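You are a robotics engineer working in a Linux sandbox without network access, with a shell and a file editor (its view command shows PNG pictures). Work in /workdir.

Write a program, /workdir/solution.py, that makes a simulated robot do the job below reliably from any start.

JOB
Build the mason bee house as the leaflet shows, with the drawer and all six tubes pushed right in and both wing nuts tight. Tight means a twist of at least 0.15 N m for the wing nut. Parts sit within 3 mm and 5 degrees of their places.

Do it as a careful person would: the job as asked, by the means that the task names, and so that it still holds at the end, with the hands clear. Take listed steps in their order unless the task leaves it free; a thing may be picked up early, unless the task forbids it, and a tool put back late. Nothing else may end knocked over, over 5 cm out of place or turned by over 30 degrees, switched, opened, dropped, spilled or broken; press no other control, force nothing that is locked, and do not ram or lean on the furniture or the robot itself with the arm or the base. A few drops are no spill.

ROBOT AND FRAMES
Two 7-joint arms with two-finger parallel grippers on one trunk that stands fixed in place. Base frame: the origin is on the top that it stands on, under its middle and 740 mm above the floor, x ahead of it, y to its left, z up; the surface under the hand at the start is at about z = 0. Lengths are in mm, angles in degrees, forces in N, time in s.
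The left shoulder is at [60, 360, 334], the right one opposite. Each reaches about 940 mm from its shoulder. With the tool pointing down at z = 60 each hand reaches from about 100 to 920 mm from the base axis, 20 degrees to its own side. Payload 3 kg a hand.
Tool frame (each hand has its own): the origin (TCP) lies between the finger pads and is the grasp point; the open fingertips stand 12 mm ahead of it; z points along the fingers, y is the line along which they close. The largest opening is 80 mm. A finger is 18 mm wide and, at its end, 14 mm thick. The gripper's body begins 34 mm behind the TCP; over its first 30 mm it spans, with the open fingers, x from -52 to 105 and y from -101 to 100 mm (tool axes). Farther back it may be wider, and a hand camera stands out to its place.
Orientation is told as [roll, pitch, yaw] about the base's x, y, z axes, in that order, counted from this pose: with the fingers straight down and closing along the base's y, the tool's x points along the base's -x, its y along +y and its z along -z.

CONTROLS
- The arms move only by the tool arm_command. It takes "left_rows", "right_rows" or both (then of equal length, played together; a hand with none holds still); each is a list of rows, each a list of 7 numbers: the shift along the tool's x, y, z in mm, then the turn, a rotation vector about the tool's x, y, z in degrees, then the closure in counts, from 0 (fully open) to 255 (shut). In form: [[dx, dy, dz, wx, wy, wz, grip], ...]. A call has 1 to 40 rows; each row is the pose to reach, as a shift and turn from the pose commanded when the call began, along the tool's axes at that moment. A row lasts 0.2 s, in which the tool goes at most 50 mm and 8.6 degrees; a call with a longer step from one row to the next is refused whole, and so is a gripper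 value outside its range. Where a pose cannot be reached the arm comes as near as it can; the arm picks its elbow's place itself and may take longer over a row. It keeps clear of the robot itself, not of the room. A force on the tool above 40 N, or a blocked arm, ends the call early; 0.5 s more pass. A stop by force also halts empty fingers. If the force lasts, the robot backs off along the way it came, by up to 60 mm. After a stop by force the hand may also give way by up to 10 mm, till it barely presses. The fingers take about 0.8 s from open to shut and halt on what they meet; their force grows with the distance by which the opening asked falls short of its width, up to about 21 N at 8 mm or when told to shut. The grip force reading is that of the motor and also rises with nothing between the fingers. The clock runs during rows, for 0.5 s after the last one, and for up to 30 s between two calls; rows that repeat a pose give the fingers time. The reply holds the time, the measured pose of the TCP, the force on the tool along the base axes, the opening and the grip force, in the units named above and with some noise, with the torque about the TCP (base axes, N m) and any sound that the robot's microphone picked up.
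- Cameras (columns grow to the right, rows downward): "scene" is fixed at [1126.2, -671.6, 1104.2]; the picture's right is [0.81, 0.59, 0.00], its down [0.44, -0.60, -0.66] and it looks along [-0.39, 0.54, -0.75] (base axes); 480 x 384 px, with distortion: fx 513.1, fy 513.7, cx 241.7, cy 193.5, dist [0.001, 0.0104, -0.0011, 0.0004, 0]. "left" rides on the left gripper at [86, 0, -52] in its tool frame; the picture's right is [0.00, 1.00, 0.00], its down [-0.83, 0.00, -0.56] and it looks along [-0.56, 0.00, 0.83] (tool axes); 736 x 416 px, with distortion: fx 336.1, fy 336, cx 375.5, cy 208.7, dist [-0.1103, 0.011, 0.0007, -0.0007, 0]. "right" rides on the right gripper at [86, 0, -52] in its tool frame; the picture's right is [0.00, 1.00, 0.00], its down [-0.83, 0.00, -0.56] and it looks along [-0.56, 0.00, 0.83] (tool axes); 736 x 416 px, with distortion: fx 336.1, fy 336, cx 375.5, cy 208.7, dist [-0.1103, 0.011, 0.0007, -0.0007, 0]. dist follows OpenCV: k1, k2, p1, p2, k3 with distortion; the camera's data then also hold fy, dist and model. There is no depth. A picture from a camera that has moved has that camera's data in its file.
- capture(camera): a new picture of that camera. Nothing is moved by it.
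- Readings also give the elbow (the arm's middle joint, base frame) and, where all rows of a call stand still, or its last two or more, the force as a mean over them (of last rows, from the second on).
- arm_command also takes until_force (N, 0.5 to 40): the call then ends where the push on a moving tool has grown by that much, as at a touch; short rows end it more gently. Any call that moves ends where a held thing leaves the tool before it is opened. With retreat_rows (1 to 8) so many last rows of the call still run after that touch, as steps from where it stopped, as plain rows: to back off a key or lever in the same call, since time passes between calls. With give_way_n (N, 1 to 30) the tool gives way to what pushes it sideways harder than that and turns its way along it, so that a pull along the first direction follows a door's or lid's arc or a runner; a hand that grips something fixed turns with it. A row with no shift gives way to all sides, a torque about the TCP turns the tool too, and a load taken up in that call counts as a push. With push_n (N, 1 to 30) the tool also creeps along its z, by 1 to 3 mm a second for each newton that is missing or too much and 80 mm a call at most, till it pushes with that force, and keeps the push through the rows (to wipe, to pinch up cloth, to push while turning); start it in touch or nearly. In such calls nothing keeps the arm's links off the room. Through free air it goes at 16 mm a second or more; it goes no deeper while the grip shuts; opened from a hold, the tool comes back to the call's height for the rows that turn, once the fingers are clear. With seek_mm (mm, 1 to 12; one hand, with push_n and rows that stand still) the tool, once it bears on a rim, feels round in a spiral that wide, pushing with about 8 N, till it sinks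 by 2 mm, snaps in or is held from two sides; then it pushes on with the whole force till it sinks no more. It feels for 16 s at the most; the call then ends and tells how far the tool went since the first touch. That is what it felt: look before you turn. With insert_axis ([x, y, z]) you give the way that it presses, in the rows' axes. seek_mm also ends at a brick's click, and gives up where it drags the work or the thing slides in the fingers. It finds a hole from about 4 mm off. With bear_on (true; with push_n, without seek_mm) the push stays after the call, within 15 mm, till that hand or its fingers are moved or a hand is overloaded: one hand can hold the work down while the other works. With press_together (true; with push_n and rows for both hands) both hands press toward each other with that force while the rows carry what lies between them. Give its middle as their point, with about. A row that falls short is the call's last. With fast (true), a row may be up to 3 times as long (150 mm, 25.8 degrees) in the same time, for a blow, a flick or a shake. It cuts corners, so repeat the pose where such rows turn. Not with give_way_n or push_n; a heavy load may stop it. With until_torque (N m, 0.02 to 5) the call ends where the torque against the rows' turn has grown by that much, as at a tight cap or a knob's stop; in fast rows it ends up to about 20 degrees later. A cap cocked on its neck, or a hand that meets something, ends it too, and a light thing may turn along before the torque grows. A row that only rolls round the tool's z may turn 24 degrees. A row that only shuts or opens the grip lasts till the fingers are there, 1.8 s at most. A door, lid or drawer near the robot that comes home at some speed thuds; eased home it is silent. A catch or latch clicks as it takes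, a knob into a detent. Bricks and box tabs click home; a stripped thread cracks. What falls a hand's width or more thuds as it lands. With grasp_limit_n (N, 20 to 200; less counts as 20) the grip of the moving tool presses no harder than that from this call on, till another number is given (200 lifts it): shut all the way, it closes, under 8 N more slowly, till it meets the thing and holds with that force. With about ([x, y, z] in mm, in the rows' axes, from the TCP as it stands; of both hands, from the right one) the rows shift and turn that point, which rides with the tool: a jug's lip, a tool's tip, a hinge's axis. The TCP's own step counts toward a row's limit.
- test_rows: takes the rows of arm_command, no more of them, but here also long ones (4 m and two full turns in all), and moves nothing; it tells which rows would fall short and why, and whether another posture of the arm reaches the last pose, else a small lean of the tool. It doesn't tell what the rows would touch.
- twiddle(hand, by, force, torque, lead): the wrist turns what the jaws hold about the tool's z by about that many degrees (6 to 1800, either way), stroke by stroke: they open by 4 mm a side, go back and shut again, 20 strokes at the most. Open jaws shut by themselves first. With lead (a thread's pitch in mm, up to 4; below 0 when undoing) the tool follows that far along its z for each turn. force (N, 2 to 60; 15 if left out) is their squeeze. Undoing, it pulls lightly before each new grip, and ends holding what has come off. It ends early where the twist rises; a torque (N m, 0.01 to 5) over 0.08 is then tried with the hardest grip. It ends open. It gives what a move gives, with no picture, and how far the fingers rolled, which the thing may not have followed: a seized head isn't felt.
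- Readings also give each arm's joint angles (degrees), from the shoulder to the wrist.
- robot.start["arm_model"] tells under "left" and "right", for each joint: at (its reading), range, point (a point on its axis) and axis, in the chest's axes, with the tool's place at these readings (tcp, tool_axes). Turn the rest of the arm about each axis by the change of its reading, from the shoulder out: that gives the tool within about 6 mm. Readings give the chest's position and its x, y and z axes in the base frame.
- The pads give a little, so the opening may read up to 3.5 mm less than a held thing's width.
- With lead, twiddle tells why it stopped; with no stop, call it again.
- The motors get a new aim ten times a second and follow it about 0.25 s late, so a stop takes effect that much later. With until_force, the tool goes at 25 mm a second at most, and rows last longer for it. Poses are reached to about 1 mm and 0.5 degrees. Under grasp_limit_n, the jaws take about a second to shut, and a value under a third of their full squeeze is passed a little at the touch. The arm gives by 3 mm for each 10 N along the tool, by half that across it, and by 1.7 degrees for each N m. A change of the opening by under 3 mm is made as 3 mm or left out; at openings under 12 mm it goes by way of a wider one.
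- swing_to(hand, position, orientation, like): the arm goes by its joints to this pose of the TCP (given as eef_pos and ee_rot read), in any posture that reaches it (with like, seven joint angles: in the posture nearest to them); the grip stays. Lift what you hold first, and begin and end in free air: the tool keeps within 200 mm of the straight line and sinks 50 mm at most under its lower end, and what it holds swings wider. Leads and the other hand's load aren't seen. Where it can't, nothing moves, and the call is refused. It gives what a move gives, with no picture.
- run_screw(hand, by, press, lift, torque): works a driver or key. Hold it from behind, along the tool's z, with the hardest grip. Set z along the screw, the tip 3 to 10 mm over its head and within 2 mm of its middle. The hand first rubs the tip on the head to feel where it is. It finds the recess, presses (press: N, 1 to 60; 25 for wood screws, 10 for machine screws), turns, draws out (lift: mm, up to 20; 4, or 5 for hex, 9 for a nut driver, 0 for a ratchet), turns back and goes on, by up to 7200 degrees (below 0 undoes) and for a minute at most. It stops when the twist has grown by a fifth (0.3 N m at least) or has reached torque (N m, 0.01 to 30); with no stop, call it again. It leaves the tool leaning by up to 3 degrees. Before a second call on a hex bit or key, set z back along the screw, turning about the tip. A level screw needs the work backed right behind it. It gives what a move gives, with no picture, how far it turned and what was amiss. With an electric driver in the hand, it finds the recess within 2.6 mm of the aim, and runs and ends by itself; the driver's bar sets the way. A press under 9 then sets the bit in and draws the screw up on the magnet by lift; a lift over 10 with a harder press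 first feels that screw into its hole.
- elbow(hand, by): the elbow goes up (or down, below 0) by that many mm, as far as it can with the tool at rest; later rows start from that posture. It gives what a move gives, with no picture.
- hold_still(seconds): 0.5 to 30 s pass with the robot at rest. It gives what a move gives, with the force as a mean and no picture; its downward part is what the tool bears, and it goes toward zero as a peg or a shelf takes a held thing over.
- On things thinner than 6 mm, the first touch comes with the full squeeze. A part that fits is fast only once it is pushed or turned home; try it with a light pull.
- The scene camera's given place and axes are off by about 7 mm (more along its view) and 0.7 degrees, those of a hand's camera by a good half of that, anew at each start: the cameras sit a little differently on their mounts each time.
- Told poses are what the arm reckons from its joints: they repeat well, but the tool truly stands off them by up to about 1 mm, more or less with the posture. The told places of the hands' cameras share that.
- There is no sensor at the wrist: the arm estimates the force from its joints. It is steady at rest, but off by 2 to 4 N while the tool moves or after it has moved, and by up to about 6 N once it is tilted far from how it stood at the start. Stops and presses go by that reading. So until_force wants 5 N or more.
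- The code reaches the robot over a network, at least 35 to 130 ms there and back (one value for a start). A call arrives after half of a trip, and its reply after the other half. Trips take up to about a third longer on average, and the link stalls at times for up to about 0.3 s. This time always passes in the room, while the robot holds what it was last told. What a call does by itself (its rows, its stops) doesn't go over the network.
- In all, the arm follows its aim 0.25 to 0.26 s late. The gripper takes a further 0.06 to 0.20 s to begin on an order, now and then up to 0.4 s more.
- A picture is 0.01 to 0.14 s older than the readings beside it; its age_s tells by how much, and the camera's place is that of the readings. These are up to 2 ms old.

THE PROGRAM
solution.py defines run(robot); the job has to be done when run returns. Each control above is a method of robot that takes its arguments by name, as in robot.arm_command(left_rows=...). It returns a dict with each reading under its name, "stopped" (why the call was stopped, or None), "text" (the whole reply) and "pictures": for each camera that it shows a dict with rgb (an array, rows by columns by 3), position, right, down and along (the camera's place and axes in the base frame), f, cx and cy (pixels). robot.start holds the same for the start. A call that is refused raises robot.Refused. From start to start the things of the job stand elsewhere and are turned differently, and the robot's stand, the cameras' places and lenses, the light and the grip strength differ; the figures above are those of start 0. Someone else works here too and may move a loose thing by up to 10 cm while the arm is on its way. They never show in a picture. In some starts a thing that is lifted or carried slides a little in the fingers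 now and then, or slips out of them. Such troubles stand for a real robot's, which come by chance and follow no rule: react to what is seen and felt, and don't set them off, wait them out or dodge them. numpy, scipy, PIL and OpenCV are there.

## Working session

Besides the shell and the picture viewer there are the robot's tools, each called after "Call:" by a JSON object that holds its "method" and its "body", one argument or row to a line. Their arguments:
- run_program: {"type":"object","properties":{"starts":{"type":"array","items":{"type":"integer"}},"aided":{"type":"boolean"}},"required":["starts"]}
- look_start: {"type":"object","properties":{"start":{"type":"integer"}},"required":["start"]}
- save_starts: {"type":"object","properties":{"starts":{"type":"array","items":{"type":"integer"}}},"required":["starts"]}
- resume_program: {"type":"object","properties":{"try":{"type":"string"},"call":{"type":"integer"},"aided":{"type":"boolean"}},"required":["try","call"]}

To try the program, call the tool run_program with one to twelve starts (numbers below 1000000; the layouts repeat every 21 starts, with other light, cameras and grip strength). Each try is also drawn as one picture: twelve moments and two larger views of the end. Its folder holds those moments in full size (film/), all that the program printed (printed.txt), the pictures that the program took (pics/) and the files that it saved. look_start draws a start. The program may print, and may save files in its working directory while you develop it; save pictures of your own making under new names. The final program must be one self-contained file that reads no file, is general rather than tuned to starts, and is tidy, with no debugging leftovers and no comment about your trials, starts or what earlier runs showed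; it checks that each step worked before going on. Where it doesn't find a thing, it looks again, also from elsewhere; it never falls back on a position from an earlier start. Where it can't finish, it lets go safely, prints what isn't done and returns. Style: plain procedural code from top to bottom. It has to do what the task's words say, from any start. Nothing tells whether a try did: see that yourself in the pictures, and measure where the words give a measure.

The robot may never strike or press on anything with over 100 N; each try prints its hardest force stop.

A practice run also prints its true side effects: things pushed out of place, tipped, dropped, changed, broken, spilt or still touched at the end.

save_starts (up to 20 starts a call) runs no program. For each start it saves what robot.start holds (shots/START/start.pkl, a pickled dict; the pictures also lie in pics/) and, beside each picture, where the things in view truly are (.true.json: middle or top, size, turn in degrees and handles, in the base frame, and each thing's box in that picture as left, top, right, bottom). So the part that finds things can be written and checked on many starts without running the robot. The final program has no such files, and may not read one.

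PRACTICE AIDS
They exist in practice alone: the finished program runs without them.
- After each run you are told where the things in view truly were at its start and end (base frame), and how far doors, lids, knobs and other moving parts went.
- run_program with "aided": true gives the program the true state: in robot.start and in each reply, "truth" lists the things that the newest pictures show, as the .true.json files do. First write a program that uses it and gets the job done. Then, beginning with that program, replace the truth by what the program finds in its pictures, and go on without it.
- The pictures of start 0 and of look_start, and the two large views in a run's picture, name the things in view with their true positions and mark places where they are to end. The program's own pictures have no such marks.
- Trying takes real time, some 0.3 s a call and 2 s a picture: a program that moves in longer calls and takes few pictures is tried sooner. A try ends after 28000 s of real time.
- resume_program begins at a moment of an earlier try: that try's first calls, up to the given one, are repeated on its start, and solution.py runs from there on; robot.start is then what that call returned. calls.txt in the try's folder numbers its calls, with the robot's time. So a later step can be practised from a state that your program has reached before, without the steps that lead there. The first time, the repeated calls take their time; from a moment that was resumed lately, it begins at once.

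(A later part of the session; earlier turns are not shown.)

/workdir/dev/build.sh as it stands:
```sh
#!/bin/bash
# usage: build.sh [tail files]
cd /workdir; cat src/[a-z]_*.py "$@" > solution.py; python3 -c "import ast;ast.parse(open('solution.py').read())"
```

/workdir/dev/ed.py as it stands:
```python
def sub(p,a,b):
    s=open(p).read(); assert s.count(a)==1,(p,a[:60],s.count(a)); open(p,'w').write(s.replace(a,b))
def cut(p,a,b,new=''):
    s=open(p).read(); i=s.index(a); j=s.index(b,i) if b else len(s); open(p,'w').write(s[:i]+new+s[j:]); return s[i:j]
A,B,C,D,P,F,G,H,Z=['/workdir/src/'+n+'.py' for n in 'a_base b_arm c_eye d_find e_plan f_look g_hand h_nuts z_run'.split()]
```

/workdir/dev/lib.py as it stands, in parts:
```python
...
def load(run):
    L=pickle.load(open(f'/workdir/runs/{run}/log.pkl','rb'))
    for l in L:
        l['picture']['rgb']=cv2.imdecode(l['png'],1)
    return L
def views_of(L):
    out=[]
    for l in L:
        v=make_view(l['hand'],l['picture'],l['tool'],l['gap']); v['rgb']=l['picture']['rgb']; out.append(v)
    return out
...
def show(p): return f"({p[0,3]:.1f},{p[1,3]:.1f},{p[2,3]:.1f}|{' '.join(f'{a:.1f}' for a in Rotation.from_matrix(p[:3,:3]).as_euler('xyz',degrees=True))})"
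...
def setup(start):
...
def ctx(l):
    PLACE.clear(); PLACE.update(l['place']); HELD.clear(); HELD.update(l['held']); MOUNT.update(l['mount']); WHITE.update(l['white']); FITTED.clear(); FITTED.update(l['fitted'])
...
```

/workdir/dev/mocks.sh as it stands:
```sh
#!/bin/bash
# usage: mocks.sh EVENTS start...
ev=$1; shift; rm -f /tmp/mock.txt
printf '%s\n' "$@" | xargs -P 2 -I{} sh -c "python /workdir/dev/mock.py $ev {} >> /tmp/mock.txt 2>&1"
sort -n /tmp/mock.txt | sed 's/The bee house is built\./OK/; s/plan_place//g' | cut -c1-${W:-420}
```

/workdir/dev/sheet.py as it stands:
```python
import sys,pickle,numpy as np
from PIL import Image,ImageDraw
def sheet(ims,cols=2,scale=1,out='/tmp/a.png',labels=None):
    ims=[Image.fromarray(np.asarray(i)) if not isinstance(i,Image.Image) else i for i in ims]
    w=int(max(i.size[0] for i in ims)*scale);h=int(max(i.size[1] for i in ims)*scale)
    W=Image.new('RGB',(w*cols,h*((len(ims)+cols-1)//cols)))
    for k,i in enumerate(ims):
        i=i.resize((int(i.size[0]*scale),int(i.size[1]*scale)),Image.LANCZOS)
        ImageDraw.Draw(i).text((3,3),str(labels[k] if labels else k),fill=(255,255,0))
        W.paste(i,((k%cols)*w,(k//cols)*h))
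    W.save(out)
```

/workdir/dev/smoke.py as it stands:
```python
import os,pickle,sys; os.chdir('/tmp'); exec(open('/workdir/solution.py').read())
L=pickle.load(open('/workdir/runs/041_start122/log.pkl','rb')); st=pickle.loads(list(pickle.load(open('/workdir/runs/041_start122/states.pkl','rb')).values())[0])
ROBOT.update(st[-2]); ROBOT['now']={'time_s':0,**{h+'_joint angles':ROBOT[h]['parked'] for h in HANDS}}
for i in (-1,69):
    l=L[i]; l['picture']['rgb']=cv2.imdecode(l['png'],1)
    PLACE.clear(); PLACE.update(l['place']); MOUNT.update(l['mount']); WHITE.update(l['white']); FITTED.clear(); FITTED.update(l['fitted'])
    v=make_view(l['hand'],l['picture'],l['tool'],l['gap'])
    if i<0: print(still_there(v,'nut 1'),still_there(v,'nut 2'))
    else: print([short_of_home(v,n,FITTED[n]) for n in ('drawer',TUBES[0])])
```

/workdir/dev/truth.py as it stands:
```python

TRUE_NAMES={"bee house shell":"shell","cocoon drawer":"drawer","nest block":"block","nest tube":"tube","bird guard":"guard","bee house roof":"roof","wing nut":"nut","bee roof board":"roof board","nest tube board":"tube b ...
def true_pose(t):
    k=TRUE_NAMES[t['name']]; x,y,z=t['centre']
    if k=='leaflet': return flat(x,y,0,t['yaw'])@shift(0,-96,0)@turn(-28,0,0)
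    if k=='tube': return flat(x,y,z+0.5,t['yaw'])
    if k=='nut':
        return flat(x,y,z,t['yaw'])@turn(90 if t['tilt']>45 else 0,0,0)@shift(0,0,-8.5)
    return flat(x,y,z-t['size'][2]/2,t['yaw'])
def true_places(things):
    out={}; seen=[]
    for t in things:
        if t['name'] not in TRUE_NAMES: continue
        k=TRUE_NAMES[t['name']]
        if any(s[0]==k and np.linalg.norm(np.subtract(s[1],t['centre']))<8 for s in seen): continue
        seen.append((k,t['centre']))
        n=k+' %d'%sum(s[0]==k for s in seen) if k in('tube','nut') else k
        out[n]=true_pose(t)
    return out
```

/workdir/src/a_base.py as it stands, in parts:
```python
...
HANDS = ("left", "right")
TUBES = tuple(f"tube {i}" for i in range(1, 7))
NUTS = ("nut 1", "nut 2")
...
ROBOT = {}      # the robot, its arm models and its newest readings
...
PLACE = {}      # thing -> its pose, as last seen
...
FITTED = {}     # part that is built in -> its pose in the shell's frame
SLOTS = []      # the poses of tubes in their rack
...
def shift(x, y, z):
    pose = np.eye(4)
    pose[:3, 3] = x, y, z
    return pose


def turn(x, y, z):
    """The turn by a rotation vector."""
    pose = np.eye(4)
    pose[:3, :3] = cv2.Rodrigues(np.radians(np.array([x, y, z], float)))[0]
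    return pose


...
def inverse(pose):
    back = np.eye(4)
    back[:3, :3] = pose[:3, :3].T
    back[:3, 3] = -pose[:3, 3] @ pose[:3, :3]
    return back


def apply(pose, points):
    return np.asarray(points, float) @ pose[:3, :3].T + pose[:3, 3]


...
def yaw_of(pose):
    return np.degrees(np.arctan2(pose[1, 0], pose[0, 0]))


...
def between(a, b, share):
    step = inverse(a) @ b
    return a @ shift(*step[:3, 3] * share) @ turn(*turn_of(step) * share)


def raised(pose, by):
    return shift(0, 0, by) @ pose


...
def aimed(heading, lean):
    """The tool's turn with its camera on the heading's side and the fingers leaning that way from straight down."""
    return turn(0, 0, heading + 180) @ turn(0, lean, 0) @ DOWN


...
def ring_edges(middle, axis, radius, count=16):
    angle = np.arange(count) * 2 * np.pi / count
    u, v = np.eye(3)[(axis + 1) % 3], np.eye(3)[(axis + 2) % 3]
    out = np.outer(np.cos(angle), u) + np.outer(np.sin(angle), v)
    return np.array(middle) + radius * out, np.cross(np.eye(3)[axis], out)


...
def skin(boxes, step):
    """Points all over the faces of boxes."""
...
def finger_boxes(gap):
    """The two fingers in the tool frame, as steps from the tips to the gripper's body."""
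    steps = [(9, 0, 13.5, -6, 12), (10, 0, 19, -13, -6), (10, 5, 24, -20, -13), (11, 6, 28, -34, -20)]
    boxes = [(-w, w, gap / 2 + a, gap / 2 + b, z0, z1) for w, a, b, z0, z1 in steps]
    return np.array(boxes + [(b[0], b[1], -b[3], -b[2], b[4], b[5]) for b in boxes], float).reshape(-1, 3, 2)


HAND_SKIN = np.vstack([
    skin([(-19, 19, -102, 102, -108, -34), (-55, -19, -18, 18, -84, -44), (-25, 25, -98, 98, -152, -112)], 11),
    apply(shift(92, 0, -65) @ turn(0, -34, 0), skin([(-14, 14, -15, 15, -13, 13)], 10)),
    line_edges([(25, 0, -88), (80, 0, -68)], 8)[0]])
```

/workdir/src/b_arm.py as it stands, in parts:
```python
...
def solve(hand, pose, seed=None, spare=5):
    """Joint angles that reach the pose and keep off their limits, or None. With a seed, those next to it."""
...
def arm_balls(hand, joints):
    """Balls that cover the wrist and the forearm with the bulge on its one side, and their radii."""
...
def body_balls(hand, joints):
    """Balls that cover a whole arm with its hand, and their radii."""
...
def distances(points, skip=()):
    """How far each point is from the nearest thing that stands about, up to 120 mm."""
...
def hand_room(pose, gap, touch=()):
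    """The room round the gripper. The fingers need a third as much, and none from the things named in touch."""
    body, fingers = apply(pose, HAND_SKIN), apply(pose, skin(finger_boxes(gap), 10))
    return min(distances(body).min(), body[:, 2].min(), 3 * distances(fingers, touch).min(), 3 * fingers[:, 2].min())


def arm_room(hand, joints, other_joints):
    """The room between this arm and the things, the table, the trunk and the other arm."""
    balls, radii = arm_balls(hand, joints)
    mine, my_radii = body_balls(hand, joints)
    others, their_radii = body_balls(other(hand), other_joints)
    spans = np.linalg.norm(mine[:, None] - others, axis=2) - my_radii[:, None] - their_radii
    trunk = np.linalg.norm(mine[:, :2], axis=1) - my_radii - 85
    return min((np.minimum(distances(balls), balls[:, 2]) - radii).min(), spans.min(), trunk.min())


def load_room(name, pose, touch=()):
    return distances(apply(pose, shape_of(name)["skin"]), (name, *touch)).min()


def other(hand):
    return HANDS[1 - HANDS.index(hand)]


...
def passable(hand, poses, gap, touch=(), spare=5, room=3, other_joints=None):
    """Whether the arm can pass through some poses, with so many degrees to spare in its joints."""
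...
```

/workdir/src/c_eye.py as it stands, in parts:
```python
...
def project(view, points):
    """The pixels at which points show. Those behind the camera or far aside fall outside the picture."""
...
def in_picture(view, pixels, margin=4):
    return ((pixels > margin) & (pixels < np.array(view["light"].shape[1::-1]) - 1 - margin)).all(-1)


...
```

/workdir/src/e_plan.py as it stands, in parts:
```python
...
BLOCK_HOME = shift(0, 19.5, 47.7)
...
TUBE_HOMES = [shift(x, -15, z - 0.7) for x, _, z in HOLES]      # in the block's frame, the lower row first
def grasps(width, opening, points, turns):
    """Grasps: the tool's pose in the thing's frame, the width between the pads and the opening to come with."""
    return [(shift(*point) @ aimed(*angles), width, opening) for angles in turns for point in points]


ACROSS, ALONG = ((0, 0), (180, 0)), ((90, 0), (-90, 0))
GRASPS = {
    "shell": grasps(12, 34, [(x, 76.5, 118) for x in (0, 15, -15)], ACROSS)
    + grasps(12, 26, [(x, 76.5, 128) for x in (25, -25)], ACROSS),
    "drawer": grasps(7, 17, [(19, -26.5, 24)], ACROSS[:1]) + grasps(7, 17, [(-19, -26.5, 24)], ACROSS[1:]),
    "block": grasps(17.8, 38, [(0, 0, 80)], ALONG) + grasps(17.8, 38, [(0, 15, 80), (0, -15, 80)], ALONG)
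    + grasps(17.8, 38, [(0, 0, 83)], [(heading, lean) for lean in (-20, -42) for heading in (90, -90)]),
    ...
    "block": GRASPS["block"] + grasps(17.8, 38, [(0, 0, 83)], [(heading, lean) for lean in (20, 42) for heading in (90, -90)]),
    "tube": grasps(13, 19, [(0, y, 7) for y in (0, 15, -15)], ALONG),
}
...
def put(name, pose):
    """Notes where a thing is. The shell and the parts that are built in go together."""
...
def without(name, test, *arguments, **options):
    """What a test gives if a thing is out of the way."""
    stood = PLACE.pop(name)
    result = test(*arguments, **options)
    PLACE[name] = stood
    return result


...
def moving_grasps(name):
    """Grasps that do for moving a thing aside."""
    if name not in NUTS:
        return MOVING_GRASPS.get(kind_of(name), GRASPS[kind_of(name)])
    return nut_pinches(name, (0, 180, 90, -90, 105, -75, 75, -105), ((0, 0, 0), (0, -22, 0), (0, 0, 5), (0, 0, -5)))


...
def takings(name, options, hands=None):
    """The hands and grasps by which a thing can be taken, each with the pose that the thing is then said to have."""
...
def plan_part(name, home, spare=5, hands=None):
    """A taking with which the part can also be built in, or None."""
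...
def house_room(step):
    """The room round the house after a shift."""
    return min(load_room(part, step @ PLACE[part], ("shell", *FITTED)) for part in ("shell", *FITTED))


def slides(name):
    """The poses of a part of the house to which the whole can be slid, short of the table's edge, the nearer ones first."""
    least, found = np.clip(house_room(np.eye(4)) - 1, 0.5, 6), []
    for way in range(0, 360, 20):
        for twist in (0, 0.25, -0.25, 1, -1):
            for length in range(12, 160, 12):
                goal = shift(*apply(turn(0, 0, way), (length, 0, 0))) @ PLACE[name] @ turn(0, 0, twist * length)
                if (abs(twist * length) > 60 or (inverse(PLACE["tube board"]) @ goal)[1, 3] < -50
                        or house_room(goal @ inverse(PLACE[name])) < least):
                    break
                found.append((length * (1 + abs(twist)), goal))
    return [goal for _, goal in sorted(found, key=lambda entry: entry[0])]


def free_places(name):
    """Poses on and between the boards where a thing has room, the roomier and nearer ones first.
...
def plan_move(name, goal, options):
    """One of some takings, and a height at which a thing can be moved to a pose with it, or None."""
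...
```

```bash
cd /workdir && cat > dev/o_why.py <<'EOF'
exec(open('/workdir/dev/lib.py').read())
s=int(sys.argv[1]); setup(s%21); P_,F_,T_=pickle.load(open(f'/tmp/fail{s}.pkl','rb')); PLACE.clear(); PLACE.update(T_); FITTED.update(F_)
print(s,{n:show(PLACE[n]) for n in ('shell','block','leaflet','tube board','roof board',*NUTS)},list(FITTED))
for n in ('block','shell'):
  for h in HANDS:
    for g in moving_grasps(n):
        p=PLACE[n]@g[0]; q=solve(h,p,spare=5); txt=''
        if q is not None:
            b,r=arm_balls(h,q); txt=f"{np.round(q)} {np.round(np.minimum(distances(b),b[:,2])-r)} {arm_room(h,q,ROBOT[other(h)]['parked']):.0f}"
            print(n,h,f"{hand_room(p,g[2],(n,)):.0f}",txt)
EOF
python dev/o_why.py 39; V=1 timeout 60 python dev/mock.py - 39 | head -n 30 | cut -c1-150
```

```text
39 {'shell': '(416.0,-20.7,0.0|0.0 0.0 43.1)', 'block': '(137.3,-199.7,8.0|0.0 0.0 -25.3)', 'leaflet': '(306.6,207.6,0.0|-28.0 0.0 51.0)', 'tube board': '(261.6,-226.1,0.0|0.0 0.0 45.0)', 'roof board': '(605.0,117.0,0.0|0.0 0.0 45.0)', 'nut 1': '(321.3,-161.3,15.0|90.0 0.0 172.9)', 'nut 2': '(237.2,-70.5,15.0|90.0 0.0 -106.0)'} ['drawer']
block left 31 [ 81.  26.   1. 124.  -1.  31. -33.] [70. 68. 65. 58. 42. 42. 42. 42. 42. 42. 42. 67. 67.] -53
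block left 31 [ 81.  24.   1. 127.  -1.  29. -34.] [70. 68. 65. 58. 42. 42. 42. 42. 42. 42. 42. 67. 67.] -47
block left 31 [ 82.  27.   1. 121.  -1.  32. -32.] [70. 68. 65. 58. 42. 42. 42. 42. 42. 42. 42. 67. 67.] -58
block left 25 [ 74.  24.  11. 132.  40.  10. -71.] [70. 68. 65. 58. 42. 42. 42. 42. 42. 42. 42. 67. 67.] -60
block left 25 [  80.   32.    6.  109.  -15.   58. -200.] [70. 68. 65. 58. 42. 42. 42. 42. 42. 42. 42. 67. 67.] -60
block left 13 [  75.   24.    7.  127.  111.   21. -140.] [70. 68. 65. 58. 42. 42. 42. 42. 42. 42. 42. 67. 67.] -47
block left 13 [  85.   44.    4.   89.  -20.   87. -198.] [70. 68. 65. 58. 42. 42. 42. 42. 42. 42. 42. 67. 67.] -97
block left 25 [ 85.  32.   0. 109. -12.  57. -22.] [70. 68. 65. 58. 42. 42. 42. 42. 42. 42. 42. 67. 67.] -69
block left 25 [ 84.  24.   1. 130.  50.  13. 102.] [70. 68. 65. 58. 42. 42. 42. 42. 42. 42. 42. 67. 67.] -72
block left 13 [ 88.  44.  -0.  89. -18.  86. -19.] [70. 68. 65. 58. 42. 42. 42. 42. 42. 42. 42. 67. 67.] -97
block left 13 [ 75.  24.   7. 127. 111.  21.  40.] [70. 68. 65. 58. 42. 42. 42. 42. 42. 42. 42. 67. 67.] -47
block right 13 [  65.   -2.   -0.  167.   -0.   57. -180.] [70. 68. 65. 58. 42. 42. 42. 42. 42. 42. 42. 67. 67.] 5
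block right 13 [ 65.  -2.  -0. 167.  -0.  57.  -0.] [70. 68. 65. 58. 42. 42. 42. 42. 42. 42. 42. 67. 67.] 5
shell left 17 [ 46.   7.   0. 148.  -0.  25. -90.] [70. 68. 65. 58. 42. 42. 42. 42. 42. 42. 42. 67. 67.] 42
shell left 17 [ 45.   7.   0. 148.  -0.  25. -92.] [70. 68. 65. 58. 42. 42. 42. 42. 42. 42. 42. 67. 67.] 42
shell left 17 [ 48.   7.   0. 148.  -0.  25. -88.] [70. 68. 65. 58. 42. 42. 42. 42. 42. 42. 42. 67. 67.] 42
shell left 17 [ 46.   7.   0. 148.  -0.  25.  90.] [70. 68. 65. 58. 42. 42. 42. 42. 42. 42. 42. 67. 67.] 42
shell left 17 [ 45.   7.   0. 148.  -0.  25.  88.] [70. 68. 65. 58. 42. 42. 42. 42. 42. 42. 42. 67. 67.] 42
shell left 17 [ 48.   7.   0. 148.  -0.  25.  92.] [70. 68. 65. 58. 42. 42. 42. 42. 42. 42. 42. 67. 67.] 42
shell left 22 [ 43.   5.   0. 148.  -0.  27. -93.] [70. 68. 65. 58. 42. 42. 42. 42. 42. 42. 42. 67. 67.] 42
shell left 22 [ 50.   5.   0. 148.  -0.  27. -87.] [70. 68. 65. 58. 42. 42. 42. 42. 42. 42. 42. 67. 67.] 42
shell left 22 [ 43.   5.   0. 148.  -0.  27.  87.] [70. 68. 65. 58. 42. 42. 42. 42. 42. 42. 42. 67. 67.] 42
shell left 22 [ 50.   5.   0. 148.  -0.  27.  93.] [70. 68. 65. 58. 42. 42. 42. 42. 42. 42. 42. 67. 67.] 42
shell right 17 [  53.   13.   -0.  138.    0.   29. -171.] [70. 68. 65. 58. 42. 42. 42. 42. 42. 42. 42. 67. 67.] 42
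shell right 17 [  52.   15.   -0.  135.    0.   30. -171.] [70. 68. 65. 58. 42. 42. 42. 42. 42. 42. 42. 67. 67.] 42
shell right 17 [  53.   12.   -0.  141.    0.   28. -170.] [70. 68. 65. 58. 42. 42. 42. 42. 42. 42. 42. 67. 67.] 42
shell right 17 [ 53.  13.  -0. 138.   0.  29.   9.] [70. 68. 65. 58. 42. 42. 42. 42. 42. 42. 42. 67. 67.] 42
shell right 17 [ 52.  15.  -0. 135.   0.  30.   9.] [70. 68. 65. 58. 42. 42. 42. 42. 42. 42. 42. 67. 67.] 42
shell right 17 [ 53.  12.  -0. 141.   0.  28.  10.] [70. 68. 65. 58. 42. 42. 42. 42. 42. 42. 42. 67. 67.] 42
shell right 22 [  52.   15.   -0.  133.    0.   32. -171.] [70. 68. 65. 58. 42. 42. 42. 42. 42. 42. 42. 67. 67.] 42
shell right 22 [  53.    9.   -0.  143.    0.   28. -170.] [70. 68. 65. 58. 42. 42. 42. 42. 42. 42. 42. 67. 67.] 42
shell right 22 [ 52.  15.  -0. 133.   0.  32.   9.] [70. 68. 65. 58. 42. 42. 42. 42. 42. 42. 42. 67. 67.] 42
shell right 22 [ 53.   9.  -0. 143.   0.  28.  10.] [70. 68. 65. 58. 42. 42. 42. 42. 42. 42. 42. 67. 67.] 42
```

```bash
cd /workdir && cat >> dev/o_why.py <<'EOF'
print('----')
h='right'
for lean in (0,-10,-20,-30,-42,-50):
  for hd in (90,-90):
    p=PLACE['block']@shift(0,0,83)@aimed(hd,lean)
    for pp in (raised(p,55),p):
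        q=solve(h,pp,spare=0)
        if q is not None:
            m,r=body_balls(h,q); t=np.linalg.norm(m[:,:2],axis=1)-r-85; print(lean,hd,np.round(q),'trunk',t.argmin(),np.round(m[t.argmin()]),round(t.min()),round(hand_room(pp,38,('block',))), passable(h,[raised(p,55),p],38,('block',)))
EOF
python dev/o_why.py 39 | awk '/----/{f=1} f'; grep -v "  v\|roll" runs/040_start123/full.txt | head -n 30 | cut -c1-140
```

```text
----
-42 90 [  65.  -15.   -0.  167.   -0.   70. -180.] trunk 11 [ 101. -101.  359.] 5 67 False
-42 90 [  65.   -2.   -0.  167.   -0.   57. -180.] trunk 11 [ 101. -101.  304.] 5 13 False
-50 90 [  65.   -7.   -0.  162.   -0.   75. -180.] trunk 11 [113. -75. 346.] -2 55 False
-50 90 [  65.    4.   -0.  162.   -0.   64. -180.] trunk 11 [113. -75. 291.] -2 8 False
MARK survey call=43 t=102.1
enter(left,drawer) -> True c83
push_in(left,drawer) = 1.2 c95
MARK drawer call=95 t=174.3
plan_place shell (414.9,-20.9,-0.2|-0.3 0.1 42.5) -> (480.7,-137.7,0.0|0.0 0.0 -30.2) right lift 7 17s
move(shell,right) -> True c116
plan_place shell (480.7,-137.4,0.2|0.0 0.1 -30.3) -> (480.7,-137.7,0.0|0.0 0.0 -30.2) right lift 7 12s
move(shell,right) -> True c135
line_up(right,block) -> False c157
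bring(right,block) -> False c157
line_up(right,block) -> False c169
bring(right,block) -> False c169
put_back right block c169
  STOP c173 right [135.7, -202.9, 95.7] F[0.4, -2.1, -1.5]  the force on the tool changed by 
fell_in(right,block) -> False c175
find(block) -> False c177
find_again(block) -> True c220
line_up(right,block) -> False c240
bring(right,block) -> False c240
line_up(right,block) -> False c252
bring(right,block) -> False c252
put_back right block c252
fell_in(right,block) -> False c258
find(block) -> False c260
find_again(block) -> True c302
line_up(right,block) -> False c322
bring(right,block) -> False c322
line_up(right,block) -> False c334
bring(right,block) -> False c334
put_back right block c334
```

View /workdir/runs/040_start123/film.png

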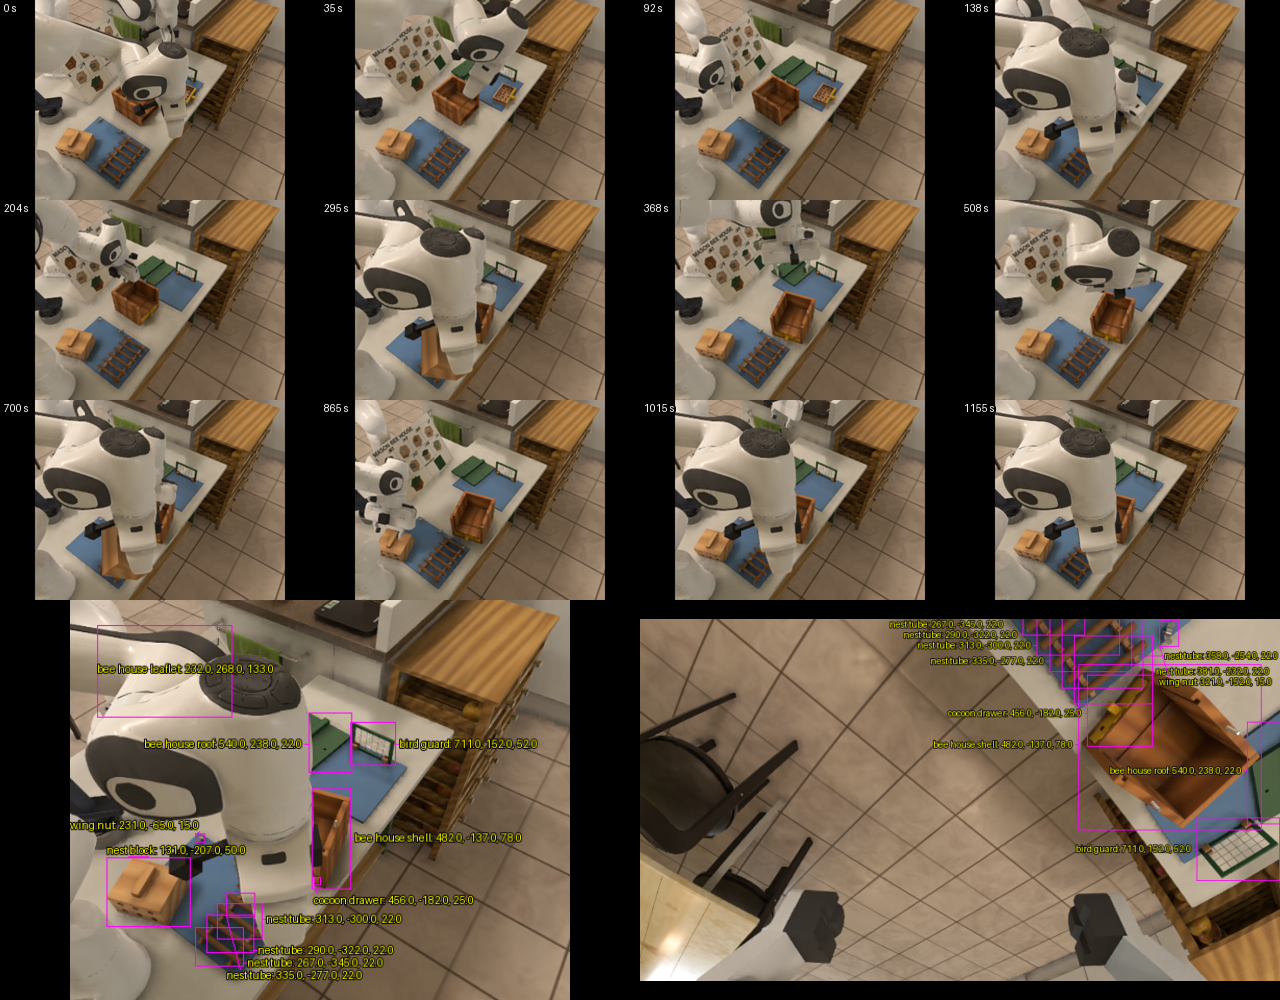

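```bash
cd /workdir && cat > dev/o_trunk.py <<'EOF'
exec(open('/workdir/dev/lib.py').read())
ims=[]
for s in (18,0,5):
    st=pickle.load(open(f'/workdir/shots/{s}/start.pkl','rb')); p=st['pictures']['scene']; im=cv2.resize(p['rgb'],None,fx=1.5,fy=1.5)
    R=np.array([p['right'],p['down'],p['along']])
    for z in (0,60,150,300,450):
        a=np.radians(np.arange(0,360,6)); P=np.c_[85*np.cos(a),85*np.sin(a),a*0+z]; l=(P-p['position'])@R.T
        for x,y in (l[:,:2]/l[:,2:]*p['f']+(p['cx'],p['cy']))*1.5: cv2.circle(im,(int(x),int(y)),1,(255,0,255),-1)
    ims.append(im[:400,:400])
L=load('040_start123')
c=[]
for l in L:
    ctx(l); v=views_of([l])[0]; px=project(v,np.array([(0,0,150.),(0,0,300)]))
    if in_picture(v,px,10).all(): c.append((v,l))
print(len(c))
for v,l in c[:1]:
    ctx(l); im=v['rgb'].copy()
    for z in (0,60,150,300,450):
        for x,y in project(v,ring_edges((0,0,z),2,85,60)[0]): cv2.circle(im,(int(x),int(y)),1,(255,0,255),-1)
    ims.append(im[:400])
cv2.imwrite('/tmp/a.png',np.hstack(ims)[...,::-1])
EOF
python dev/o_trunk.py
```

```text
0
```

View /tmp/a.png

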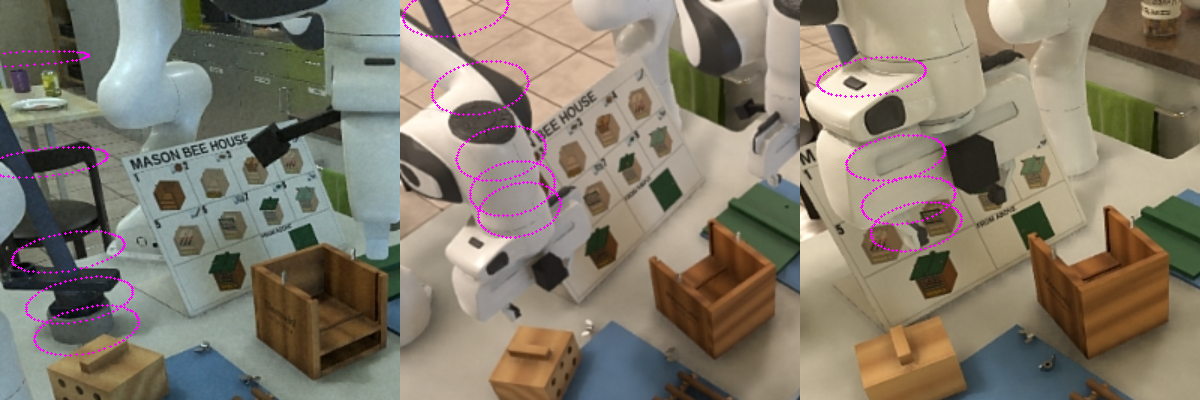

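```bash
cd /workdir && python - <<'EOF'
exec(open('/workdir/dev/ed.py').read())
sub(B,'- my_radii - 85','- my_radii - 55')
EOF
W=500 timeout 570 dev/mocks.sh ns 39 60 18 81 42 43 44 45
```

```text
18/18 Not done: tube 3, tube 4 c252 16s end(483,-134,-30) | (shell)(481,-138,-30); *tube 3 to (443,-283,-47); travel(right) failed in line_up; line_up(right,tube 3) failed; (tube 3)None; (shell)None; (shell)None; build_in(tube 3) failed
39/18  c268 15s end(484,-134,-30) | , like=joints.tolist()) File "/workdir/src/b_arm.py", line 167, in order ROBOT["now"] = getattr(ROBOT["robot"], control)(**arguments) File "/workdir/dev/mock.py", line 81, in swing_to return readings(s.event(hand)) File "/workdir/dev/mock.py", line 71, in event assert drop(n,TRUE[n],40,rng); return 'left the tool' AssertionError; (shell)(482,-138,-30)
42/0 Not done: tube 2, tube 3 c231 51s end(552,-6,-0) | (nut 1)(515,-174,128); (shell)(552,9,-105); (shell)(552,-8,-0); *tube 2 to (551,-179,-20); travel(right) failed in line_up; line_up(right,tube 2) failed; (tube 2)None; (shell)None18s; (shell)None17s; build_in(tube 2) failed
43/1 OK c1044 140s end(573,79,-15) | (nut 1)None; (nut 1)(510,-107,80); (shell)(564,42,-15); (nut 1)(510,-107,20); (nut 2)(408,-124,141); *nut 1 to (687,90,-103); (nut 1)None; (roof)(523,73,-15); (nut 1)(680,216,-73)23s; *nut 1 to (662,-11,93); *nut 1 to (430,116,61); (nut 1)None; (roof)(571,73,-15); (nut 1)(425,216,91)17s; travel(right) failed in steady
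44/2 OK c990 71s end(479,-89,17) | (shell)(485,-108,15); (nut 1)(464,-257,33); (nut 2)None; (nut 2)(413,-257,177); (nut 2)(413,-291,-93); *nut 1 to (478,113,-107); *nut 1 to (532,72,88); (nut 1)(532,66,118); *nut 1 to (682,-165,130); *nut 2 to (387,-295,-80); (nut 2)(413,-325,-80)
45/3 OK c975 75s end(491,65,17) | (shell)(497,43,15)12s; (nut 1)(511,-107,50); (nut 2)(409,-141,127); *roof to (485,308,89); travel(left) failed in line_up; line_up(left,roof) failed; *nut 1 to (445,225,23); (nut 1)(426,250,-37); *nut 1 to (492,-114,39); *nut 2 to (352,-30,-178)
60/18 Not done: tube 1, tube 2 c158 13s end(481,-138,-30) | (shell)(481,-138,-30); *tube 1 to (235,-367,41); travel(right) failed in line_up; line_up(right,tube 1) failed; (tube 1)None; (shell)None; (shell)None; build_in(tube 1) failed
81/18 Not done: tube 6, guard, c393 22s end(490,-123,-32) | *drawer to (526,-145,67); travel(left) failed in line_up; line_up(left,drawer) failed; *drawer to (523,-149,50); travel(right) failed in line_up; line_up(right,drawer) failed; (shell)(481,-138,-30); (tube 6)None; (shell)None; (shell)None; build_in(tube 6) failed
```

```bash
cd /workdir && cat > dev/o_why.py <<'EOF'
exec(open('/workdir/dev/lib.py').read())
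for s in map(int,sys.argv[1:]):
    setup(s%21); SLOTS[:]=[PLACE[t] for t in TUBES]; P_,F_,T_=pickle.load(open(f'/tmp/fail{s}.pkl','rb')); PLACE.clear(); PLACE.update(P_); FITTED.update(F_)
    n=[t for t in TUBES if t not in FITTED][0]; home=BLOCK_HOME@TUBE_HOMES[TUBES.index(n)]
    print(s,n,show(PLACE[n]),np.round((inverse(PLACE['tube board'])@PLACE[n])[:3,3]),round(yaw_of(inverse(PLACE['tube board'])@PLACE[n])))
    o=list(takings(n,moving_grasps(n))); fp=free_places(n); print('options',len(o),'places',len(fp),[round(hand_room(PLACE[n]@g[0],g[2],(n,)),1) for g in moving_grasps(n)])
    start=PLACE[n]
    for g in fp:
        put(n,g); ok=plan_part(n,home,2) is not None; put(n,start)
        print(ok,plan_move(n,g,o) is not None,[round(without(n,hand_room,g@x[0],x[2]),1) for x in moving_grasps(n)],[round(min(load_room(n,raised(between(start,g,t),l)) for t in np.linspace(0,1,31))) for l in (7,16,30,45,105)])
EOF
python dev/o_why.py 18 42 60 81
```

```text
18 tube 3 (442.0,-282.6,6.5|0.0 0.0 -47.1) [  87. -167.    6.] -92
options 0 places 6 [np.float64(0.0), np.float64(0.0), np.float64(0.0), np.float64(0.0), np.float64(0.0), np.float64(0.0)]
True False [np.float64(7.0), np.float64(7.0), np.float64(7.0), np.float64(7.0), np.float64(7.0), np.float64(7.0)] [0, 0, 2, 7, 10]
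True False [np.float64(7.0), np.float64(7.0), np.float64(7.0), np.float64(7.0), np.float64(7.0), np.float64(7.0)] [0, 0, 3, 7, 10]
True False [np.float64(30.0), np.float64(30.0), np.float64(30.0), np.float64(30.0), np.float64(30.0), np.float64(30.0)] [0, 0, 2, 7, 10]
True False [np.float64(30.0), np.float64(30.0), np.float64(30.0), np.float64(30.0), np.float64(30.0), np.float64(30.0)] [0, 0, 3, 7, 10]
True False [np.float64(30.0), np.float64(30.0), np.float64(30.0), np.float64(30.0), np.float64(30.0), np.float64(30.0)] [0, 0, 2, 7, 10]
True False [np.float64(30.0), np.float64(30.0), np.float64(30.0), np.float64(30.0), np.float64(30.0), np.float64(30.0)] [0, 0, 3, 7, 10]
42 tube 2 (550.8,-178.7,14.5|0.0 0.0 -20.1) [46. -6. 14.] -110
options 0 places 4 [np.float64(0.0), np.float64(0.0), np.float64(1.9), np.float64(0.0), np.float64(0.0), np.float64(1.9)]
True False [np.float64(7.9), np.float64(7.9), np.float64(7.9), np.float64(7.9), np.float64(7.9), np.float64(7.9)] [0, 0, 9, 24, 51]
True False [np.float64(30.0), np.float64(30.0), np.float64(30.0), np.float64(30.0), np.float64(30.0), np.float64(30.0)] [0, 0, 9, 24, 51]
True False [np.float64(7.9), np.float64(7.9), np.float64(7.9), np.float64(7.9), np.float64(7.9), np.float64(7.9)] [0, 0, 9, 24, 51]
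True False [np.float64(30.0), np.float64(30.0), np.float64(30.0), np.float64(30.0), np.float64(30.0), np.float64(30.0)] [0, 0, 9, 24, 51]
60 tube 1 (234.9,-366.9,6.5|0.0 0.0 41.1) [-118.  -81.    6.] -4
options 0 places 2 [np.float64(0.0), np.float64(0.0), np.float64(0.0), np.float64(0.0), np.float64(0.0), np.float64(0.0)]
True False [np.float64(8.8), np.float64(8.8), np.float64(8.8), np.float64(8.8), np.float64(8.8), np.float64(8.8)] [1, 2, 13, 27, 84]
True False [np.float64(8.8), np.float64(8.8), np.float64(8.8), np.float64(8.8), np.float64(8.8), np.float64(8.8)] [0, 0, 6, 21, 80]
81 tube 6 (379.8,-232.1,22.5|0.0 0.0 45.0) [ 80. -88.  22.] 0
options 0 places 12 [np.float64(0.0), np.float64(0.0), np.float64(0.0), np.float64(0.0), np.float64(0.0), np.float64(0.0)]
False False [np.float64(0.0), np.float64(0.0), np.float64(0.0), np.float64(0.0), np.float64(0.0), np.float64(0.0)] [5, 11, 24, 39, 52]
True False [np.float64(16.0), np.float64(7.0), np.float64(16.0), np.float64(16.0), np.float64(7.0), np.float64(16.0)] [5, 11, 24, 39, 52]
True False [np.float64(30.0), np.float64(23.9), np.float64(30.0), np.float64(30.0), np.float64(23.9), np.float64(30.0)] [5, 11, 24, 39, 52]
True False [np.float64(30.0), np.float64(30.0), np.float64(30.0), np.float64(30.0), np.float64(30.0), np.float64(30.0)] [4, 11, 24, 39, 52]
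True False [np.float64(30.0), np.float64(30.0), np.float64(30.0), np.float64(30.0), np.float64(30.0), np.float64(30.0)] [5, 11, 24, 39, 52]
True False [np.float64(30.0), np.float64(30.0), np.float64(30.0), np.float64(30.0), np.float64(30.0), np.float64(30.0)] [5, 11, 24, 39, 52]
False False [np.float64(0.0), np.float64(0.0), np.float64(0.0), np.float64(0.0), np.float64(0.0), np.float64(0.0)] [0, 1, 8, 14, 14]
True False [np.float64(16.0), np.float64(16.0), np.float64(7.0), np.float64(16.0), np.float64(16.0), np.float64(7.0)] [1, 9, 17, 27, 30]
True False [np.float64(30.0), np.float64(30.0), np.float64(23.9), np.float64(30.0), np.float64(30.0), np.float64(23.9)] [1, 10, 24, 36, 46]
True False [np.float64(30.0), np.float64(30.0), np.float64(30.0), np.float64(30.0), np.float64(30.0), np.float64(30.0)] [1, 10, 24, 39, 52]
True False [np.float64(30.0), np.float64(30.0), np.float64(30.0), np.float64(30.0), np.float64(30.0), np.float64(30.0)] [1, 10, 24, 39, 52]
True False [np.float64(30.0), np.float64(30.0), np.float64(30.0), np.float64(30.0), np.float64(30.0), np.float64(30.0)] [1, 10, 24, 39, 52]
```

```bash
cd /workdir && python - <<'EOF'
exec(open('/workdir/dev/ed.py').read())
sub(P,'''[(0, y, 7) for y in (0, 15, -15)], ALONG),''','''[(0, y, 7) for y in (0, 15, -15, 35, -35)], ALONG)
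    + grasps(13, 19, [(0, y, 14.3) for y in (0, 30, -30)], ALONG),''')
EOF
cat > dev/o_why.py <<'EOF'
exec(open('/workdir/dev/lib.py').read())
s=81
setup(s%21); SLOTS[:]=[PLACE[t] for t in TUBES]; P_,F_,T_=pickle.load(open(f'/tmp/fail{s}.pkl','rb')); PLACE.clear(); PLACE.update(P_); FITTED.update(F_)
n='tube 6'; print({k:show(PLACE[k]) for k in ('shell',n,*NUTS,'roof board')})
def who(pose,gap,touch):
    out={}
    for m in PLACE:
        if m in touch: continue
        sk=[k for k in PLACE if k!=m]; d=min(distances(apply(pose,HAND_SKIN),sk).min(),3*distances(apply(pose,skin(finger_boxes(gap),10)),sk).min())
        if d<6: out[m]=round(d,1)
    return out
for p in (PLACE[n],PLACE[n]@turn(0,0,180)):
  for g in GRASPS['tube']: print(who(p@g[0],g[2],(n,)),[solve(h,p@g[0]) is not None for h in HANDS])
for g in moving_grasps(n)[:5]: print(who(PLACE[n]@g[0],g[2],(n,)))
print('shell',len(list(takings('shell',moving_grasps('shell')))),len(slides('shell')),house_room(np.eye(4)))
for g in moving_grasps('shell'): print(who(PLACE['shell']@g[0],g[2],('shell',)))
print([round(load_room(p,PLACE[p],('shell',*FITTED))) for p in ('shell',*FITTED)],(inverse(PLACE['tube board'])@PLACE['shell'])[:3,3])
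EOF
python dev/o_why.py
```

```text
{'shell': '(489.9,-122.8,0.0|0.0 -0.0 -32.5)', 'tube 6': '(379.8,-232.1,22.5|0.0 0.0 45.0)', 'nut 1': '(321.4,-161.1,15.0|90.0 0.0 173.7)', 'nut 2': '(238.2,-70.3,15.0|90.0 0.0 -106.8)', 'roof board': '(605.0,116.6,0.0|0.0 0.0 45.0)'}
{'shell': np.float64(0.0)} [False, True]
{'shell': np.float64(0.0)} [False, True]
{'shell': np.float64(0.0)} [False, True]
{'shell': np.float64(0.0)} [True, True]
{'shell': np.float64(0.0)} [True, True]
{'shell': np.float64(2.3)} [True, True]
{'tube 1': np.float64(0.0), 'tube 2': np.float64(0.0), 'tube 4': np.float64(0.0), 'tube 5': np.float64(0.0)}
{'tube 1': np.float64(0.0), 'tube 2': np.float64(1.3), 'tube 4': np.float64(0.0), 'tube 5': np.float64(1.3)}
{'tube 2': np.float64(0.0), 'tube 5': np.float64(0.0)}
{'rack': np.float64(3.1), 'shell': np.float64(0.0), 'tube 1': np.float64(0.0), 'tube 4': np.float64(0.0)}
{'rack': np.float64(2.9), 'tube 2': np.float64(0.0), 'tube 3': np.float64(5.6), 'tube 5': np.float64(0.0)}
shell 8 0 31.689867796820863
{'block': np.float64(0.0)}
{'block': np.float64(0.0)}
{'block': np.float64(0.0)}
{'block': np.float64(0.0)}
{'block': np.float64(0.0)}
{'block': np.float64(0.0)}
{}
{}
{}
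{}
[33, 32, 64, 84, 84, 78, 101, 105] [ 2.34943411e+02 -8.85994955e+01  9.91896562e-03]
```

```bash
cd /workdir && python - <<'EOF'
exec(open('/workdir/dev/ed.py').read())
sub(P,'''    least, found = np.clip(house_room(np.eye(4)) - 1, 0.5, 6), []
''','''    frame, found = inverse(PLACE["tube board"]), []
    least, edge = np.clip(house_room(np.eye(4)) - 1, 0.5, 6), min((frame @ PLACE[name])[1, 3] - 5, -60)
''')
sub(P,'''                if (abs(twist * length) > 60 or (inverse(PLACE["tube board"]) @ goal)[1, 3] < -50
                        or house_room(goal @ inverse(PLACE[name])) < least):
''','''                if abs(twist * length) > 60 or (frame @ goal)[1, 3] < edge or house_room(goal @ inverse(PLACE[name])) < least:
''')
EOF
W=500 timeout 570 dev/mocks.sh ns 60 18 81 42 102 46
```

```text
18/18 OK c852 81s end(511,-103,-28) | (shell)(481,-138,-30); *tube 3 to (443,-283,-47); travel(right) failed in line_up; line_up(right,tube 3) failed; (tube 3)None; (shell)None10s; (shell)(501,-119,-30); (tube 3)(313,-300,-135); (nut 1)(325,-169,-142); *nut 1 to (412,37,-161); short right release; travel(left) failed in steady
42/0 OK c1055 240s end(600,13,2) | (nut 1)(515,-174,128); (shell)(552,9,-105); (shell)(552,-8,-0); *tube 2 to (551,-179,-20); travel(right) failed in line_up; line_up(right,tube 2) failed; (tube 2)(633,-273,-90); (nut 1)(515,-174,38); (nut 2)(413,-174,114); *roof to (485,239,88); travel(left) failed in line_up; line_up(left,roof) failed; *nut 1 to (436,-46,-97); (nut 1)None; (nut 1)(447,-225,-127)149s; *nut 1 to (641,-167,141); (nut 1)(532,-225,141); *nut 1 to (444,57,77); (nut 1)None; (roof)(60
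46/4 Not done: tube 6, guard, c356 76s end(536,62,-0) | (shell)(535,42,-0); *tube 6 to (579,-150,1); travel(right) failed in line_up; line_up(right,tube 6) failed; (tube 6)None; (shell)None18s; (shell)None43s; build_in(tube 6) failed
60/18 OK c1063 115s end(502,-112,-32) | (shell)(481,-138,-30); *tube 1 to (235,-367,41); travel(right) failed in line_up; line_up(right,tube 1) failed; (tube 1)(267,-345,45); *tube 5 to (441,-290,-44); travel(right) failed in line_up; line_up(right,tube 5) failed; short right build_in; (tube 5)(358,-254,45); (tube 6)None; (shell)(500,-113,-33); (nut 1)(313,-157,-142); *nut 1 to (546,106,52); *nut 1 to (290,-155,-33); *nut 1 to (635,-46,51); (nut 1)(625,-37,96); travel(left) failed in steady
81/18  c786 299s end(459,-142,-44) | dy).min(), body[:, 2].min(), 3 * distances(fingers, touch).min(), 3 * fingers[:, 2].min()) File "/workdir/src/b_arm.py", line 111, in distances close = (np.maximum(model["low"] - local, local - model["high"]).max(1) < nearest).nonzero()[0] File "/workdir/dev/mock.py", line 5, in late def late(*a): raise TimeoutError TimeoutError; *drawer to (526,-145,67); travel(left) failed in line_up; line_up(left,drawer) failed; *drawer to (523,-149,50); travel(right) fail
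102/18 OK c835 92s end(501,-112,-30) | (shell)(481,-138,-30); *tube 2 to (436,-298,-47); travel(right) failed in line_up; line_up(right,tube 2) failed; short right build_in; (tube 2)None; (shell)None11s; (shell)(491,-129,-30); (tube 2)(290,-322,-135); (nut 1)(312,-157,-143); *nut 1 to (554,80,171); travel(left) failed in steady
```

```bash
cd /workdir && dev/build.sh dev/hooks.py dev/main.py; python dev/smoke.py 2>&1 | tail -n 1; grep MARK runs/042_start138/full.txt runs/042_start135/full.txt | tail -n 30 | grep "roof\|nut"
```

```text
[np.float64(0.07897818562042147), np.float64(-0.7499999999999716)]
runs/042_start138/full.txt:MARK roof call=733 t=1092.6
runs/042_start138/full.txt:MARK nut 1 call=964 t=1495.8
runs/042_start135/full.txt:MARK roof call=882 t=1287.5
runs/042_start135/full.txt:MARK nut 1 call=1100 t=1651.3
```

Call:
{"method": "resume_program", "body": {
  "try": "042_start138",
  "call": 964
}}

```text
start 138: the program ran to its end; ended at 1944 s after 259 calls; force stops 0; side effects: none; picture: runs/043_start138/film.png
truly, at the start (base frame, mm): bee house shell middle [474.0, 60.0, 78.0], turned 90.0 degrees; cocoon drawer middle [622.0, 214.0, 21.0], turned -86.0 degrees; nest block middle [430.0, -203.0, 50.0], turned 90.0 degrees; nest tube middle [633.0, -255.0, 22.0], turned 90.0 degrees; nest tube middle [633.0, -223.0, 22.0], turned 90.0 degrees; nest tube middle [633.0, -191.0, 22.0], turned 90.0 degrees; nest tube middle [633.0, -159.0, 22.0], turned 90.0 degrees; nest tube middle [633.0, -127.0, 22.0], turned 90.0 degrees; nest tube middle [633.0, -95.0, 22.0], turned 90.0 degrees; bird guard middle [554.0, 407.0, 52.0], turned 179.0 degrees; bee house roof middle [442.0, 284.0, 22.0], turned 89.0 degrees; wing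 nut middle [527.0, -55.0, 7.0], turned 118.0 degrees; bee roof board middle [503.0, 308.0, 13.0], turned 89.0 degrees; nest tube board middle [545.0, -175.0, 11.0], turned 90.0 degrees
truly, at the end (base frame, mm): bee house shell middle [460.0, 90.0, 78.0], turned -2.0 degrees; cocoon drawer middle [459.0, 37.0, 25.0], turned -1.0 degrees; nest block middle [461.0, 110.0, 90.0], turned -2.0 degrees; nest tube middle [426.0, 97.0, 65.0], turned -2.0 degrees; nest tube middle [460.0, 96.0, 65.0], turned -2.0 degrees; nest tube middle [494.0, 94.0, 65.0], turned -2.0 degrees; nest tube middle [426.0, 97.0, 95.0], turned -2.0 degrees; nest tube middle [460.0, 96.0, 95.0], turned -2.0 degrees; nest tube middle [494.0, 94.0, 95.0], turned -2.0 degrees; bird guard middle [459.0, 18.0, 92.0], turned 178.0 degrees; bee house roof middle [460.0, 84.0, 150.0], turned -2.0 degrees; wing nut middle [528.0, 82.0, 155.0], turned 100.0 degrees; wing nut middle [392.0, 86.0, 155.0], turned -2.0 degrees; kitchen scale middle [280.0, 800.0, 169.0], turned -90.0 degrees
built. cpu 50
```

```bash
cd /workdir; ls runs | tail -n 3; grep -v "   roll" runs/043_start138/full.txt | cut -c1-150 | head -n 60; grep -h "leant\|thud\|crack" runs/043_start138/moves.txt | cut -c1-200
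```

```text
042_start141
042_start143
043_start138
resumed nut 1 /workdir/runs/042_start138/states.pkl
  v0-1 nut 2 r25 (543.7,-64.6,0.0|0.0 0.0 16.7) 0.44 0.75
find_again(nut 2) -> True c972
plan_place nut 2 (543.7,-64.6,0.0|0.0 0.0 16.7) -> None 0s
plan_place nut 2 (543.7,-64.6,0.0|0.0 0.0 16.7) -> None 2s
arrange(nut 2) -> False c972
plan_place roof (495.8,52.4,136.2|-0.3 0.8 -2.2) -> (459.1,83.3,136.2|-0.3 0.8 -2.2) left lift 0 1s
  v2 roof (0.1,-0.5,0.3|0.2 -0.3 -0.1) 0.82
  v3 roof (1.0,0.1,0.5|0.3 -0.4 -0.2) 0.81
move(roof,left) -> True c992
  v4-5 nut 2 r25 (543.4,-64.0,0.0|0.0 0.0 14.8) 0.51 0.74
find_again(nut 2) -> True c1001
plan_place nut 2 (543.4,-64.0,0.0|0.0 0.0 14.8) -> (549.4,-92.0,8.0|0.0 0.0 14.2) right lift 19 2s
  v6-6 nut 2 r7 (543.3,-63.2,0.0|0.0 0.0 17.1) 0.43 0.38
  v6 nut 2 (0.1,0.9,0.0|0.0 0.0 2.3) 0.38
  STOP c1015 right [549.6, -92.9, 42.5] F[0.3, -0.4, 2.6]  the held thing left the tool; the
DROPPED nut 2 (550.0,-92.5,8.0|0.0 0.0 14.4) 1016
  v7-7 nut 2 r7 NONE [550. -92.   8.]
  v7 nut 2 LOST(0.0,0.0,0.0|0.0 0.0 0.0) 0.20
move(nut 2,right) -> False c1018
  v8-9 nut 2 r25 (547.6,-78.9,8.0|0.0 0.0 47.4) 0.56 0.85
find_again(nut 2) -> True c1029
  v10-10 nut 2 r7 (547.3,-78.4,8.0|0.0 0.0 49.1) 0.45 0.48
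  v10 nut 2 (0.2,0.6,0.0|0.0 0.0 1.8) 0.48
  v11 roof (-0.7,0.5,0.3|-0.1 -0.0 0.2) 0.86
stand_up(nut 2) -> False c1056
  v12-13 nut 2 r25 (395.2,18.5,147.2|0.0 0.0 -3.6) 0.62 0.88
find_again(nut 2) -> True c1064
  v14-14 nut 2 r7 (394.8,18.4,146.5|0.0 0.0 175.8) 0.45 0.84
  v14 nut 2 (-0.4,-0.1,-0.6|0.0 0.0 179.3) 0.84
  v15 held nut 2 (-0.1,-0.6,0.5|-0.0 0.0 0.1) 0.69
  v15 roof (0.9,0.1,-0.4|0.0 0.1 -0.2) 0.75
travel(right) -> False c1084
travel(right) -> False c1084
  STOP c1090 right [388.4, 8.1, 159.7] F[-0.3, -1.2, 1.5]  the force on the tool changed by 
steady right True c1091
  v16 held nut 2 (-0.1,0.0,-0.1|0.0 -0.0 -0.1) 0.78
  v16 roof (0.2,0.1,0.1|-0.2 -0.2 0.0) 0.74
  STOP c1106 left [528.6, 81.7, 169.1] F[-0.1, 0.3, 1.8]  the force on the tool changed by 
  STOP c1107 left [527.6, 82.5, 166.1] F[-1.8, -0.5, 2.2]  it sank and bears again, or is he
set_on(left) -> True c1109
  v17-18 nut 2 r3 (527.7,82.6,152.5|0.0 0.0 158.6) 0.44 0.82
seen_on(left,nut 2) -> True c1115
  STOP c1145 left [527.7, 82.6, 163.1] F[-0.1, -0.4, 0.3]  the torque grew by the amount ask
  STOP c1156 left [527.8, 82.8, 163.3] F[-0.8, -0.4, 0.4]  the torque grew by the amount ask
  STOP c1174 left [527.8, 82.5, 162.3] F[-0.3, -0.2, 3.1]  the torque grew by the amount ask
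  STOP c1204 left [528.0, 82.3, 161.2] F[0.0, -1.8, 0.3]  the torque grew by the amount ask
  v19-20 nut 2 r3 (528.1,82.3,147.0|0.0 0.0 102.0) 0.53 0.80
seen_on(left,nut 2) -> True c1216
turn_down(left,nut 2) -> True c1216
  v21 roof (-0.1,0.1,-0.2|0.1 0.3 0.4) 0.84
MARK nut 2 call=1222 t=1940.4
```

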